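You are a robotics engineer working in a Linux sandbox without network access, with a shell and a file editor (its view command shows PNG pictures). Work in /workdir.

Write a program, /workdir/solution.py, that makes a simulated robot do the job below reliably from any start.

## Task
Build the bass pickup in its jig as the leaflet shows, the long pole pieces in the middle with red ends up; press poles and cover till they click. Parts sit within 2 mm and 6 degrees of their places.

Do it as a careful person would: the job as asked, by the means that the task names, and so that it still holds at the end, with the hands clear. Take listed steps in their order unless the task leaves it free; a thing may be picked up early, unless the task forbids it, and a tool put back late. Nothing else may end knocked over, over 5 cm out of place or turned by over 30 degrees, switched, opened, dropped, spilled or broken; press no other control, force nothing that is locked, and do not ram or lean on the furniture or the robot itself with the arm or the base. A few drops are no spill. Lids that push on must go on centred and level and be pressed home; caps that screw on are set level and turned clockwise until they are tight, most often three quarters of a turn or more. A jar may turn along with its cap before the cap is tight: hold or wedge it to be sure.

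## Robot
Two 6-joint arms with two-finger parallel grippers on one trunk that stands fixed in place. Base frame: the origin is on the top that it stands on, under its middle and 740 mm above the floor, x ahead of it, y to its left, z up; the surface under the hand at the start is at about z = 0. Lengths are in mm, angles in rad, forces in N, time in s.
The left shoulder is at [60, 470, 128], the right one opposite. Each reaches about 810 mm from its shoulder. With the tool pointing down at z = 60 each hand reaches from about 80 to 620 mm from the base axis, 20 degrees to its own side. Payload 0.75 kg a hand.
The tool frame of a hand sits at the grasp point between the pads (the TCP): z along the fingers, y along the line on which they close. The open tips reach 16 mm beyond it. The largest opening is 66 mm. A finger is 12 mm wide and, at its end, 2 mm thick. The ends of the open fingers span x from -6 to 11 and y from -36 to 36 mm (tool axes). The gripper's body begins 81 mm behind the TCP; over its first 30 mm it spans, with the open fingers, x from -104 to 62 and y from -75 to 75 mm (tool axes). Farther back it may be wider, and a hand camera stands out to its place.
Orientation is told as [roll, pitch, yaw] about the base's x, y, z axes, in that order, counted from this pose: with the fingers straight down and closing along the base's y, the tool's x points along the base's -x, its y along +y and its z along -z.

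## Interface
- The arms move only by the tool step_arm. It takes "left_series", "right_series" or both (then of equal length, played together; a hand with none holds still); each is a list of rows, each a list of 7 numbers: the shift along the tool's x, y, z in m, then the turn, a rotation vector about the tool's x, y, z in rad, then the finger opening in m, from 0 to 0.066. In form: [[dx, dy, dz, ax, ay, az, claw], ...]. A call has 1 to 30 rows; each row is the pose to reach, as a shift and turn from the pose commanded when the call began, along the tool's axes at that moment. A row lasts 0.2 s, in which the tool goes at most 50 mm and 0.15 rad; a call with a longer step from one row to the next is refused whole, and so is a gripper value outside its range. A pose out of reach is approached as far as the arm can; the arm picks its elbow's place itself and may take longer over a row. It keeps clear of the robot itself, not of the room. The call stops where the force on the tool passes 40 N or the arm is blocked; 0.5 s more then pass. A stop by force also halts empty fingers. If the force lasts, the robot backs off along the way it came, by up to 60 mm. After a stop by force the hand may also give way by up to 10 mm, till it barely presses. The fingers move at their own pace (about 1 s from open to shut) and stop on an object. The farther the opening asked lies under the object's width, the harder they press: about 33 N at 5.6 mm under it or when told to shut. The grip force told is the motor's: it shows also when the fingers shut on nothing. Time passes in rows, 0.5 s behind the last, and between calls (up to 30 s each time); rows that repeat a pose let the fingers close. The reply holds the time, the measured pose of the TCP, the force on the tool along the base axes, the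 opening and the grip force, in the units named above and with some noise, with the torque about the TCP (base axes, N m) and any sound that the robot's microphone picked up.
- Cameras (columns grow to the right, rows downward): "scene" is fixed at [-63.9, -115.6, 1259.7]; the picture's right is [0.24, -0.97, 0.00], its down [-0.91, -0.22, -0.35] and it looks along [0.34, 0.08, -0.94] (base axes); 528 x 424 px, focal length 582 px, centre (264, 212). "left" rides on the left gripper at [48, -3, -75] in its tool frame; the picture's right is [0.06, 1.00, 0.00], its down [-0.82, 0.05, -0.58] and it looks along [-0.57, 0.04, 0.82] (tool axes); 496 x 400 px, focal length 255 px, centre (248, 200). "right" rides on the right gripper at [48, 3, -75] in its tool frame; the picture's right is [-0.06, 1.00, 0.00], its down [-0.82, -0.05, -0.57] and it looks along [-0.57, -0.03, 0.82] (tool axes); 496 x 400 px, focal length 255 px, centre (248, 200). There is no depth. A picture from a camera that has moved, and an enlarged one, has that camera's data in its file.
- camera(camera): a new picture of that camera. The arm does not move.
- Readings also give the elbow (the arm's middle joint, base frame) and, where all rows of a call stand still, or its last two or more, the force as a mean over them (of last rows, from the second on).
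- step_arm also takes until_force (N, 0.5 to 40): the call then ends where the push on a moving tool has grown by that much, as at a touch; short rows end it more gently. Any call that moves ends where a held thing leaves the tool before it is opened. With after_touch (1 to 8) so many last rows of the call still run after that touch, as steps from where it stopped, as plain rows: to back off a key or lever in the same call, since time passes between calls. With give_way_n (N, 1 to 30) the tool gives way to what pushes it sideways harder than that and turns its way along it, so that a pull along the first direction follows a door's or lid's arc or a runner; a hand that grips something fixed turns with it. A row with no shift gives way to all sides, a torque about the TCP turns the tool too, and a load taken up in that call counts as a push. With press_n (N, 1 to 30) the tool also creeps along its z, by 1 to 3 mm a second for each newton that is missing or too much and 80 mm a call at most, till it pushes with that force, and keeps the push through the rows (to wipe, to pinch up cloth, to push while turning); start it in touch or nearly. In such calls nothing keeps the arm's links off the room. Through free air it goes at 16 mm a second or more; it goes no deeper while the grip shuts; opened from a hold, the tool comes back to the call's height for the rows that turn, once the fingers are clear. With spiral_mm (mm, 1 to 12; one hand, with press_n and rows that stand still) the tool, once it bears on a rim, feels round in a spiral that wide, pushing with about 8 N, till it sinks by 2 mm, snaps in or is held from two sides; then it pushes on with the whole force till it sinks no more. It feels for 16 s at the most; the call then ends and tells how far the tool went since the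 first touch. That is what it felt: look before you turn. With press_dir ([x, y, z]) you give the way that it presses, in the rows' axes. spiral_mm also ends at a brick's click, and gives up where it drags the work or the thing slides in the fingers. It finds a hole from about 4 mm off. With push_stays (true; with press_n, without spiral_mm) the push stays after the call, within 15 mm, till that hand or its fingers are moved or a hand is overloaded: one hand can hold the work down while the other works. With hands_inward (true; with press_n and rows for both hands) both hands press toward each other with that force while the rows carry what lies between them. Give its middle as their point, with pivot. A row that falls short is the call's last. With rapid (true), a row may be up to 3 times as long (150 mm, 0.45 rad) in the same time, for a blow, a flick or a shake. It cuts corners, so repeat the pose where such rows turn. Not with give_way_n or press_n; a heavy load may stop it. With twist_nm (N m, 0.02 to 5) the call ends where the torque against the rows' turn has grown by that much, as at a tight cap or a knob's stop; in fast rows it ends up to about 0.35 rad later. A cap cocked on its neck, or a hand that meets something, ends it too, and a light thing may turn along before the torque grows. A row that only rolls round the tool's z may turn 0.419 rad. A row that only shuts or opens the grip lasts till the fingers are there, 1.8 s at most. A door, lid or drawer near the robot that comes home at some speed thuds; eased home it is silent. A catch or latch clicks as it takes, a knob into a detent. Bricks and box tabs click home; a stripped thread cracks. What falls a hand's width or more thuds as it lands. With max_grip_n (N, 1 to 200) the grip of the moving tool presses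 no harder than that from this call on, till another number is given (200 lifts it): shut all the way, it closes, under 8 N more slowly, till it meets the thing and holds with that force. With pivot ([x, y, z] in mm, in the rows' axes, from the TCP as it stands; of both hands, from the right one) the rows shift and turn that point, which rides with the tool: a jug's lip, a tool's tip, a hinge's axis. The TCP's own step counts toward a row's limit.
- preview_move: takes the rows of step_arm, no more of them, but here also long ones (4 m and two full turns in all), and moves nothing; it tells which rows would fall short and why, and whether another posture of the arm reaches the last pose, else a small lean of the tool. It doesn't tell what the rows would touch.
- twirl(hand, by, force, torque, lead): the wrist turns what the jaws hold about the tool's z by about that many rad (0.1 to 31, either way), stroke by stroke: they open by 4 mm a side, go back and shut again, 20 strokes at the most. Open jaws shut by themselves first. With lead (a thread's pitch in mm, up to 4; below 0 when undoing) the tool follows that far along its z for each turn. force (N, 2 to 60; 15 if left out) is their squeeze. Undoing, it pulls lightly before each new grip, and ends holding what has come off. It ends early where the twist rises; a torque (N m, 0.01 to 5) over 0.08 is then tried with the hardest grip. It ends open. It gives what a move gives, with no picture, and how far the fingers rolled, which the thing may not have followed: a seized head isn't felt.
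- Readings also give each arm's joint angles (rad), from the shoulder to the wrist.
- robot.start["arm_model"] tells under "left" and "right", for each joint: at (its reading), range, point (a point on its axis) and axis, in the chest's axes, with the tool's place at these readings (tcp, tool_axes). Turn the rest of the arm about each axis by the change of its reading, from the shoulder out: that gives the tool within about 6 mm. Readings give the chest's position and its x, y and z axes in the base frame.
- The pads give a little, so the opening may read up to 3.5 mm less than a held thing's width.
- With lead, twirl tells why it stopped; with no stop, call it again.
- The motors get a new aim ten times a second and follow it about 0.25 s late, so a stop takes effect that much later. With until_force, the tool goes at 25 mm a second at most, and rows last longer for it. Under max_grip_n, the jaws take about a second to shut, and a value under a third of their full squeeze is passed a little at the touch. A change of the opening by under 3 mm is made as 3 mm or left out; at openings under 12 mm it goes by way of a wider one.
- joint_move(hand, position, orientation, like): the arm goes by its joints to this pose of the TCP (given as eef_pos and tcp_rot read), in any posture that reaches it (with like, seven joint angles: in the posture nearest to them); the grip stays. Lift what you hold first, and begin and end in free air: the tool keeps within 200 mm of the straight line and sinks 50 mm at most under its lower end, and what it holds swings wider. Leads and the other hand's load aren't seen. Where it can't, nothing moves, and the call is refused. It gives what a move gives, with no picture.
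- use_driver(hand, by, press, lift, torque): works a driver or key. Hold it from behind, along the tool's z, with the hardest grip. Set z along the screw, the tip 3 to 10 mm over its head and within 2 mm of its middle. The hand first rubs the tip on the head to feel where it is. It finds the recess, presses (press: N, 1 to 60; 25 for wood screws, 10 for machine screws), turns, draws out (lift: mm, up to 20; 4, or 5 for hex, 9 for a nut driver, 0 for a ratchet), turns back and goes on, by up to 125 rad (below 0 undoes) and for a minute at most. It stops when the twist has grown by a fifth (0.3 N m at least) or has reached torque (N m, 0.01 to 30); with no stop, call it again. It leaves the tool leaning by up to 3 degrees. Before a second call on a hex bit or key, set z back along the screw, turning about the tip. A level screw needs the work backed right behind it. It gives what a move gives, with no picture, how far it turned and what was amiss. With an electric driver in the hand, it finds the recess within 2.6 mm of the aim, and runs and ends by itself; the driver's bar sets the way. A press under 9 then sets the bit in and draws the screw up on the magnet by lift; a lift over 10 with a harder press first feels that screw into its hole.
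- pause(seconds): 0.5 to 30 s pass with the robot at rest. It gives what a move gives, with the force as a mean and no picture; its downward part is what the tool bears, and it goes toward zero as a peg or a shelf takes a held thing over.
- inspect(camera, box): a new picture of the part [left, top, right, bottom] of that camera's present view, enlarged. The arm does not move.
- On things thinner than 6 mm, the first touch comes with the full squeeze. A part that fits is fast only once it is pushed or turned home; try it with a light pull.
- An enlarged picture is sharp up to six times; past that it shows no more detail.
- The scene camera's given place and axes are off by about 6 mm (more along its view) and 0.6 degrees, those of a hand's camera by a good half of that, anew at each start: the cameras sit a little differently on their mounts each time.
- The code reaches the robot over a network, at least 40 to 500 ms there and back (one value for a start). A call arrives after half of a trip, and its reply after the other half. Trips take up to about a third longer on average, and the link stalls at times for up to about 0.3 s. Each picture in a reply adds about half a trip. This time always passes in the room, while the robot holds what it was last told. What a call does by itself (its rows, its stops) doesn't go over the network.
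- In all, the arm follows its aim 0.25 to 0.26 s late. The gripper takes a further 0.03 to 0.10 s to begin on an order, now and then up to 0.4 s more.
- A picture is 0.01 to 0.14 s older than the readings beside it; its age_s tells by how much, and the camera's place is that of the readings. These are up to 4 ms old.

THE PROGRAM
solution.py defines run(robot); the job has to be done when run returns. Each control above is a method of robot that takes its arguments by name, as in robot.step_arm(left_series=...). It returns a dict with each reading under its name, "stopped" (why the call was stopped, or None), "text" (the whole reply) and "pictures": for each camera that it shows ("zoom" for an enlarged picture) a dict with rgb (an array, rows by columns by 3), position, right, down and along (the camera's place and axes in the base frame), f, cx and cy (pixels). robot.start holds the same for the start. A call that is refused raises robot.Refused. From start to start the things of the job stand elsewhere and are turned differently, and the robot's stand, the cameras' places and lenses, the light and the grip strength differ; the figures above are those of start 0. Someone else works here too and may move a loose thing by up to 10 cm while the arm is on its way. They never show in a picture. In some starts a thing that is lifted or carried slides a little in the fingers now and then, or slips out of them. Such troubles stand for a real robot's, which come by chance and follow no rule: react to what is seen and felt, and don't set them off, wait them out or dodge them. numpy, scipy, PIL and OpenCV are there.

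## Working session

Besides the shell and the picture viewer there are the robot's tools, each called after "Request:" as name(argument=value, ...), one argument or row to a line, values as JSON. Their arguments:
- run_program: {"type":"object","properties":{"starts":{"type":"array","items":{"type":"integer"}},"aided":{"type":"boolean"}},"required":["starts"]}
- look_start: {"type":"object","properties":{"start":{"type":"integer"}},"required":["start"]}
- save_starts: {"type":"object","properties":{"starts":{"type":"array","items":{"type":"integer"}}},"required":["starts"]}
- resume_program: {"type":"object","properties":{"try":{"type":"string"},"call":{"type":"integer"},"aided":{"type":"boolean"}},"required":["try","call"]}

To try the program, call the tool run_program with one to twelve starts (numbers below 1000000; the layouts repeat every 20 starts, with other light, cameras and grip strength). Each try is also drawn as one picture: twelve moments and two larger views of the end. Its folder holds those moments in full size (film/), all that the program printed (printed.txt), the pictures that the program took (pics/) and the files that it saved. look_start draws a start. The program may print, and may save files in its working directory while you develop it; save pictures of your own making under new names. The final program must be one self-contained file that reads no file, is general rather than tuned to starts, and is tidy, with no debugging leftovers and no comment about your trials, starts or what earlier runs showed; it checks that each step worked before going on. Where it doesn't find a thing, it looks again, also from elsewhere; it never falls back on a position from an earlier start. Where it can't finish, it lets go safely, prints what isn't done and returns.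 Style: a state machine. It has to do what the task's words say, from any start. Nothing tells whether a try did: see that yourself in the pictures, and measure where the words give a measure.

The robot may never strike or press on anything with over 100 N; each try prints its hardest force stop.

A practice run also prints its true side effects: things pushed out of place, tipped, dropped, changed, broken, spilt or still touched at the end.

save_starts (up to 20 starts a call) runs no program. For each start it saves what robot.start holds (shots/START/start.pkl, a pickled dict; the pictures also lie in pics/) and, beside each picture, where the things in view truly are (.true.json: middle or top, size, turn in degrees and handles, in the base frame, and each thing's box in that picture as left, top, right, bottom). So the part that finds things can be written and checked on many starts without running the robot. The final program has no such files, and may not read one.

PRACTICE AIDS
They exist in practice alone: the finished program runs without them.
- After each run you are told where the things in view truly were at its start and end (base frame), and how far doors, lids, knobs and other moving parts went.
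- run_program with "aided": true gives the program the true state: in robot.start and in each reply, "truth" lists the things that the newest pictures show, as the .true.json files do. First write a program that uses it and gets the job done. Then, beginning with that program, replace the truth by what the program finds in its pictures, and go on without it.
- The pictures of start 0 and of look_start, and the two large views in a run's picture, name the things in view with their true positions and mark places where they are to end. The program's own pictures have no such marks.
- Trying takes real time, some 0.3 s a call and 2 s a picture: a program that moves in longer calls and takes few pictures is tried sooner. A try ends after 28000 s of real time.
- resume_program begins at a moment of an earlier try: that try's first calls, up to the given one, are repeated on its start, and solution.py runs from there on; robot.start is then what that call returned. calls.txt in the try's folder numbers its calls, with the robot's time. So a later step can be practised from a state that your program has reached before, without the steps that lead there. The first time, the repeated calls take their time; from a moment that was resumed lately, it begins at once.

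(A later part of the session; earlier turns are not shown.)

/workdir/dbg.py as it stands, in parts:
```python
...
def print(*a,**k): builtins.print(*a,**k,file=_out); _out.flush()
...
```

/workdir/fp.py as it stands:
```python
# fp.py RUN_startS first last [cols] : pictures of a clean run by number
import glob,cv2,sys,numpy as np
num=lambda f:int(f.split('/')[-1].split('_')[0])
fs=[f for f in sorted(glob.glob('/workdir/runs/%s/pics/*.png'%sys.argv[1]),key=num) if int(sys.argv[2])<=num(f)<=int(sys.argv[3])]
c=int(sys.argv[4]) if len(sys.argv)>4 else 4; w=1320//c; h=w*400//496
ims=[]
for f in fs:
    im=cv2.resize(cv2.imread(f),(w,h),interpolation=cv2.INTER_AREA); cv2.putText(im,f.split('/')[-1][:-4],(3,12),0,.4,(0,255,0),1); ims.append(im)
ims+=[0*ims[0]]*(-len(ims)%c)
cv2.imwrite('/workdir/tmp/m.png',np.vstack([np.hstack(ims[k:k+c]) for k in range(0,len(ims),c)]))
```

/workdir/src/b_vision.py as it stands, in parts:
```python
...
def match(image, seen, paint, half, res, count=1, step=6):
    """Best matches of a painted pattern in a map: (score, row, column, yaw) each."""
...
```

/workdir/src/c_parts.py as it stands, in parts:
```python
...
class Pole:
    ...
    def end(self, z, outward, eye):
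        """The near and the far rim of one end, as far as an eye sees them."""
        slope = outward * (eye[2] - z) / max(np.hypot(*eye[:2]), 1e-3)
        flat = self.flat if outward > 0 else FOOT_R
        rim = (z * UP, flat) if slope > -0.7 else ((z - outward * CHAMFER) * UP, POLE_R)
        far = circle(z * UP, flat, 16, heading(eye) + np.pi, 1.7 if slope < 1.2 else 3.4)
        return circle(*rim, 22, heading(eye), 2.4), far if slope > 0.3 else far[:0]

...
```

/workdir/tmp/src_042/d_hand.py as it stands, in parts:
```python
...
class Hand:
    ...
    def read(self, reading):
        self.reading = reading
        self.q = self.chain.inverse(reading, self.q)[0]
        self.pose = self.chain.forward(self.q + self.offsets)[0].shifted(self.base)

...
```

View /workdir/tmp/m.png

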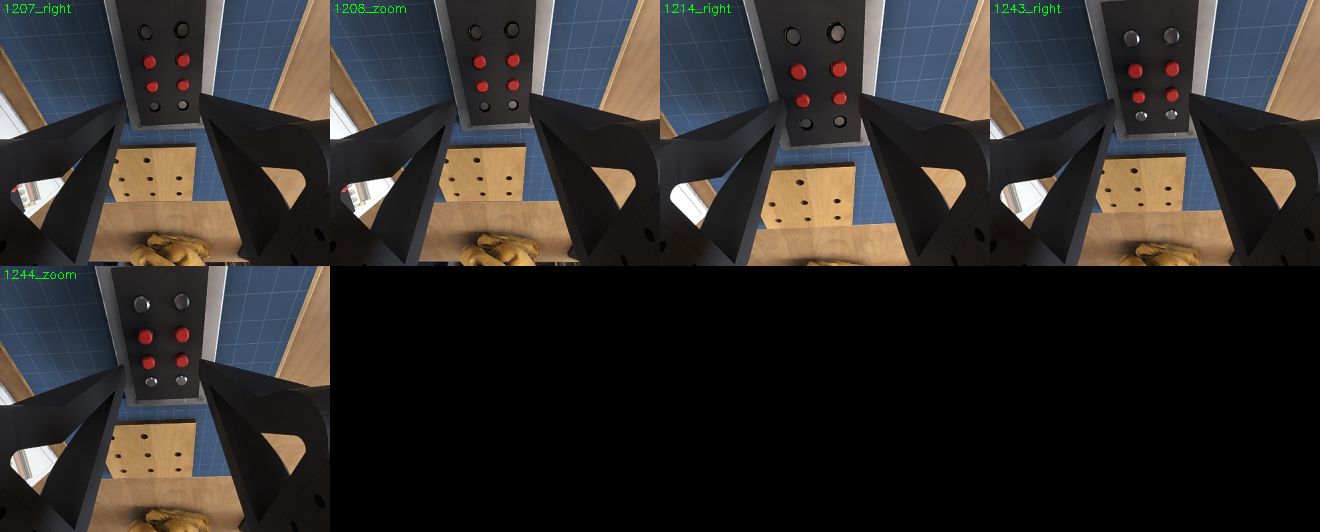

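```bash
cd /workdir && cat > t41.py <<'E'
import glob,re,numpy as np
cov=[];pol=[];sil=[]
for f in sorted(glob.glob('runs/03[1-9]*/dbg.txt')+glob.glob('runs/04*/dbg.txt')):
    part=None
    for l in open(f):
        if m:=re.match(r'PART (\d+)',l): part=int(m[1])
        if 'CLICK' in l or 'silent' in l:
            fs=[float(x) for x in re.findall(r'/(-?\d+)\(',l)]
            if not fs: continue
            n=f.split('/')[1].replace('_start','/')
            if 'silent' in l and part not in (8,9): sil.append((n,part,max(fs),len(fs)))
            elif part==10: cov.append((max(fs),len(fs),n,l))
            elif part<8: pol.append(max(fs))
print('poles',np.percentile(pol,[0,50,90,99,100]),len(pol))
print('cover',[(int(a),b) for a,b,_,_ in sorted(cov)])
print('silent',sil)
for a,b,n,l in sorted(cov)[-3:]: print(n,l.strip()[:700])
E
python3 t41.py
```

```text
poles [ 2.   10.   14.   17.39 22.  ] 462
cover [(8, 3), (13, 2), (14, 4), (14, 5), (14, 5), (14, 7), (15, 3), (15, 8), (16, 5), (17, 6), (17, 9), (17, 10), (18, 8), (18, 8), (19, 5), (19, 6), (19, 7), (19, 10), (20, 6), (20, 7), (20, 9), (20, 9), (21, 9), (22, 6), (22, 8), (22, 9), (22, 10), (23, 12), (24, 5), (25, 12), (26, 10), (26, 10), (27, 10), (28, 10), (29, 11), (30, 10), (31, 10)]
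silent [('034/12', 2, 11.0, 5), ('037/114', 0, 9.0, 3), ('037/117', 0, 8.0, 4), ('038/157', 0, 7.0, 3)]
037/101 -1.3/-0(0.2,-0.7) -0.4/11(-0.0,-1.0) -0.4/6(-0.1,-1.0) -0.5/5(-0.4,-1.4) -0.4/10(-0.4,-1.5) -0.3/11(-0.3,-1.4) -0.2/14(-0.2,-1.2) -0.1/15(-0.2,-1.0) -0.1/17(-0.1,-0.9) -0.0/22(0.0,-0.6)  [heard: snap right_series] 1.0/29(0.1,-0.6) CLICK [ 0.09 -0.64] [ 1.5  3.9 29.3] #162 t1053
033/14 -1.5/4(-0.5,-0.3) -1.1/12(-0.5,-0.1) -1.1/12(-0.5,-0.2) -1.1/6(-1.0,-1.3) -1.0/7(-0.8,-1.2) -0.9/10(-0.8,-1.0) -0.8/18(-0.6,-0.8) -0.9/19(-0.3,-0.4) -0.8/24(-0.2,-0.2)  [heard: snap right_series] 0.3/30(-1.1,-0.2) CLICK [-1.08 -0.17] [ 4.1  8.4 30.5] #171 t948
037/105 -2.3/2(-0.0,-0.1) -1.1/14(0.3,-0.7) -1.1/13(0.4,-0.6) -1.1/13(0.4,-0.6) -1.1/10(0.3,-0.7) -1.1/11(0.3,-0.7) -1.1/12(0.3,-0.8) -1.0/15(0.3,-0.5) -0.8/25(0.3,-0.3)  [heard: snap right_series] -0.0/31(-0.0,-0.5) CLICK [-0.02 -0.48] [ 9.5 16.6 31.3] #168 t871
```

```bash
cd /workdir && python3 fp.py 043_start307 1160 1214 3; grep -h -A3 "PART 10" runs/034_*/dbg.txt >/dev/null; python3 - <<'E'
import glob,re
out=[]
for f in sorted(glob.glob('/workdir/runs/03[3-7]*/dbg.txt')):
    t=open(f).read()
    if 'PART 10' in t:
        out.append('/'.join(m.split()[-1] for m in re.findall(r'placed \[([^\]]*)\]',t[t.index('PART 10'):])))
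print(' '.join(out))
E
sed -n 1150,1187p runs/043_start307/calls.txt | awk '{printf "%s%s ",$2,($4=="step_arm"?"":$4)}'
```

```text
0.75/-0.46 1.29/-0.35 1.38/0.19 1.22/0.15 1.18/-0.02 1.14/-0.26 1.38/-0.07 1.19/-0.06  1.09/-0.15 1.26/0.03 1.09/-0.53 1.04/-0.18 1.09/-0.39 1.17/-0.1 1.29/0.14 1.37/0.1 1.26/-0.14 0.85/-0.46 1.38/0.27   1.24/-0.19 1.14/-0.48 1.5/-0.11 0.87/-0.26 1.21/-0.15 1.52/0.15 0.99/-0.23 1.04/-0.32 1.41/0.2 1.38/0.04 1.62/0.25 1.11/-0.18 1.29/-0.04 1.31/0.2 1.48/0.07
929.4inspect 930.3joint_move 931.1 931.9 932.7 933.5 933.6camera 934.5 935.3 936.1 936.9 937.6 938.4 939.2 940.0 940.8 941.6 942.4 943.2 944.0 944.8 945.6 946.4 947.2 948.0 948.8 949.6 950.4 951.2 952.0 952.8 953.5 954.3 955.5 955.6camera 955.8inspect 956.8 959.7 
```

View /workdir/tmp/m.png

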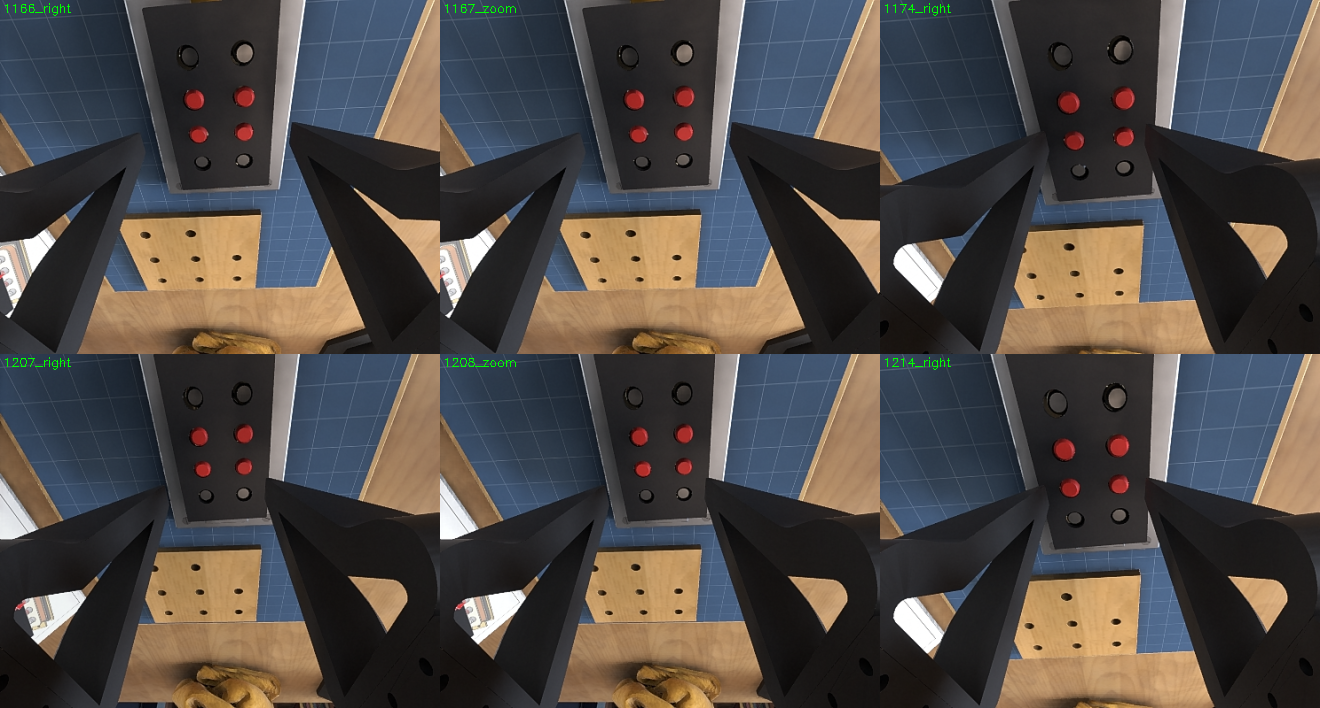

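```bash
cd /workdir && cat > pat.py <<'E'
# pat.py RUN : picture patterns of clean runs; ordinary pole cycles are folded to P
import glob,sys,re
for d in sorted(glob.glob('/workdir/runs/%s_start*'%sys.argv[1])):
    fs=sorted((int(f.split('/')[-1].split('_')[0]),f.split('_')[-1][0]) for f in glob.glob(d+'/pics/*.png') if f.split('/')[-1][:3]!='000')
    s=''.join(c for _,c in fs); out='';i=0
    while i<len(s):
        for name,p in (('P','lz{3}lz{4}lzllz'),('C','rz{3}rz{3}rz(?!rrz)'),('K','rz{3}rz{3}rzrrz')):
            if m:=re.match(p,s[i:]): out+=name; i+=m.end(); break
        else:
            out+=(' [%d]'%fs[i][0] if out[-1:] in('P','C','K') else '')+s[i]; i+=1
    print(d[-3:],out)
E
python3 pat.py 043
```

```text
300 zrrrrrzlllllPPPP [429]lzzzzlzzzzlzllzlzzzzlzzzzlzllzlzzzzzlzzzzlzllzlzzzzlzzzzlzllzCCK
301 zrrrrrzlllllPPPPPP [621]lzzzzzlzzzzlzllzlzzzzlzzzzlzllzC [911]rzzzllzzlzzzlzK
302 zrrrrrzlllllPPPP [441]lzzzlzlzzzzlzllzP [643]lzzzzlzzzzlzllzlzzzzzzlzzzzlzllzrzzzrzrzzzrzCK
303 zrrrrrzlllllPPPP [436]lzzzzlzzzzlzllzlzzzzlzzzzlzllzlzzzzlzzzzlzllzlzzzzlzzzzlzllzCC [1027]rzzzrzrzzzrzrrz
304 zrrrrrzllllllzzzlzlzzzzlzllzP [258]lzzzlzzzzlzzzzlzllzP [480]lzzzlzzzzlzzzzlzllzP [706]lzzzzlzzzzlzllzlzzzzzlzzzzlzllzC [993]rzzzrzrzzzzrzzzzrzzzrzK
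305 zrrrrrzlllllP [138]lzzzlzzzzlzzzzlzllzPPP [568]lzzzzlzzzzlzllzlzzzzlzzzzlzllzlzzzzzlzzzzlzllzrzzzrzrzzzrzrzzzlzzzlzK
306 zrrrrrzlllllPPPPP [528]lzzzzzlzzzzlzllzlzzzzlzzzzlzllzllzlzzzzzlzzzzlzllzCCK
307 zrrrrrzlllllPPPP [437]lzzzzlzzzzzlzlzzzzlzllzlzzzlzlzzzzlzllzPPC [948]rzzzrzrzzzlzzzlzrzzzrzrzzzrzrrzrrz
308 zrrrrrzlllllPPPPPP [623]lzzzzzzlzzzzlzllzlzzzzzrzzzzrzrrzCCK
309 zrrrrrzllllllzzzzlzzzzlzllzP [257]lzzzzlzzzzlzllzP [468]lzzzzzlzzzzlzllzlzzzzzlzzzzlzlzzzzzlzzzzlzllzlzzzzzzlzzzzlzllzC [950]rzzzzrzzzrzK
310 zrrrrrzlllllPPPPPP [633]lzzzzlzzzzlzllzlzzzzlzzzzlzllzllzC [957]rzzzzlzzzlzK
311 zrrrrrzlllllPPPPPP [629]lzzzzlzzzzlzllzPCCK
```

```bash
cd /workdir && python3 fp.py 043_start301 905 1020 7 && cp tmp/m.png tmp/m1.png && python3 fp.py 043_start304 990 1150 7 && cp tmp/m.png tmp/m2.png && python3 -c "
import cv2,numpy as np
a=[cv2.imread('tmp/m%d.png'%k) for k in (1,2)]
cv2.imwrite('tmp/m.png',np.vstack([a[0],np.full((8,a[0].shape[1],3),255,np.uint8),a[1]]))"
```

```text
(no output)
```

View /workdir/tmp/m.png

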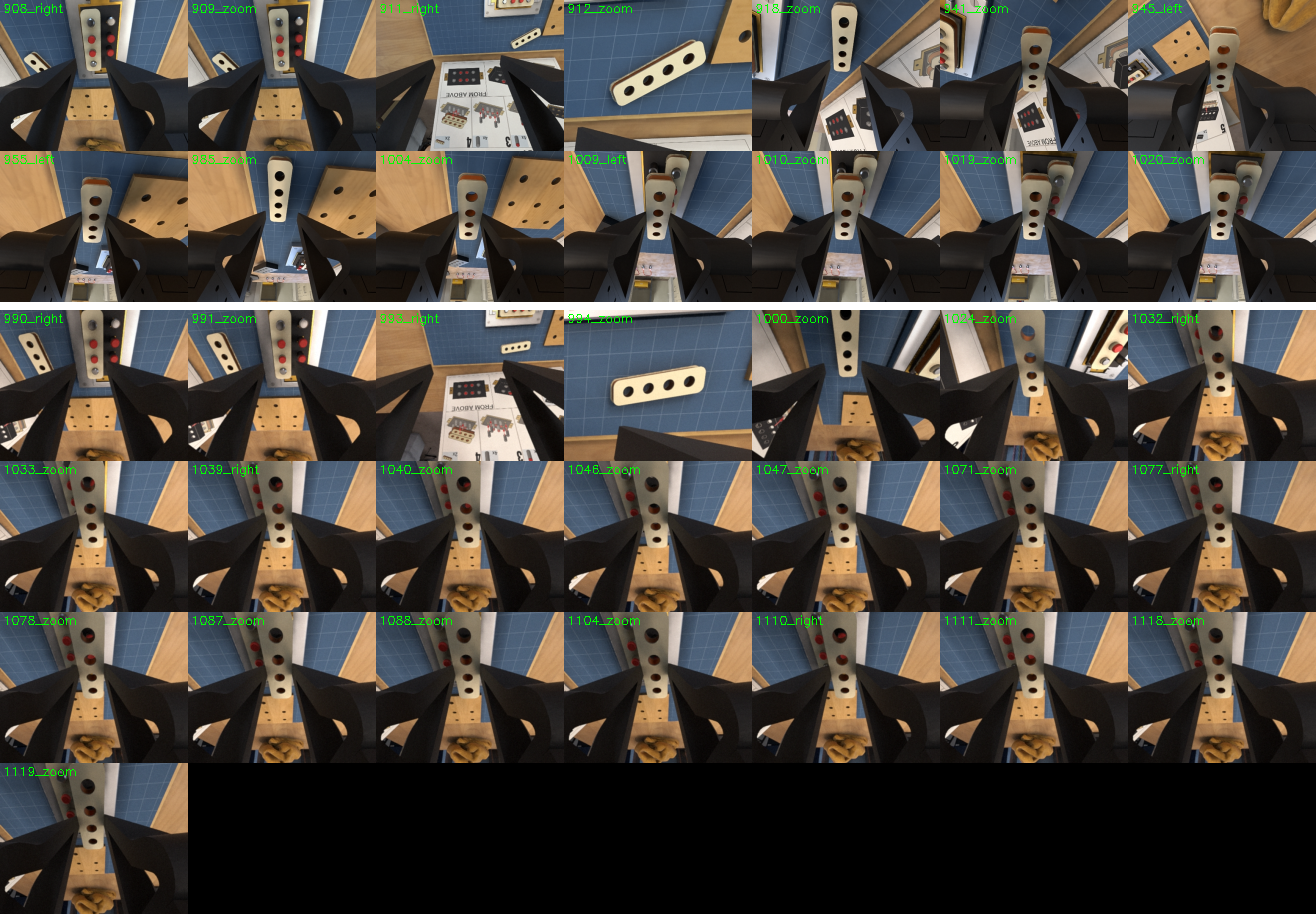

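```bash
cd /workdir && md5sum solution.py && cp solution.py tmp/final_043.py
```

```text
5804a7048b207a3312571e0e3c1791e0  solution.py
```

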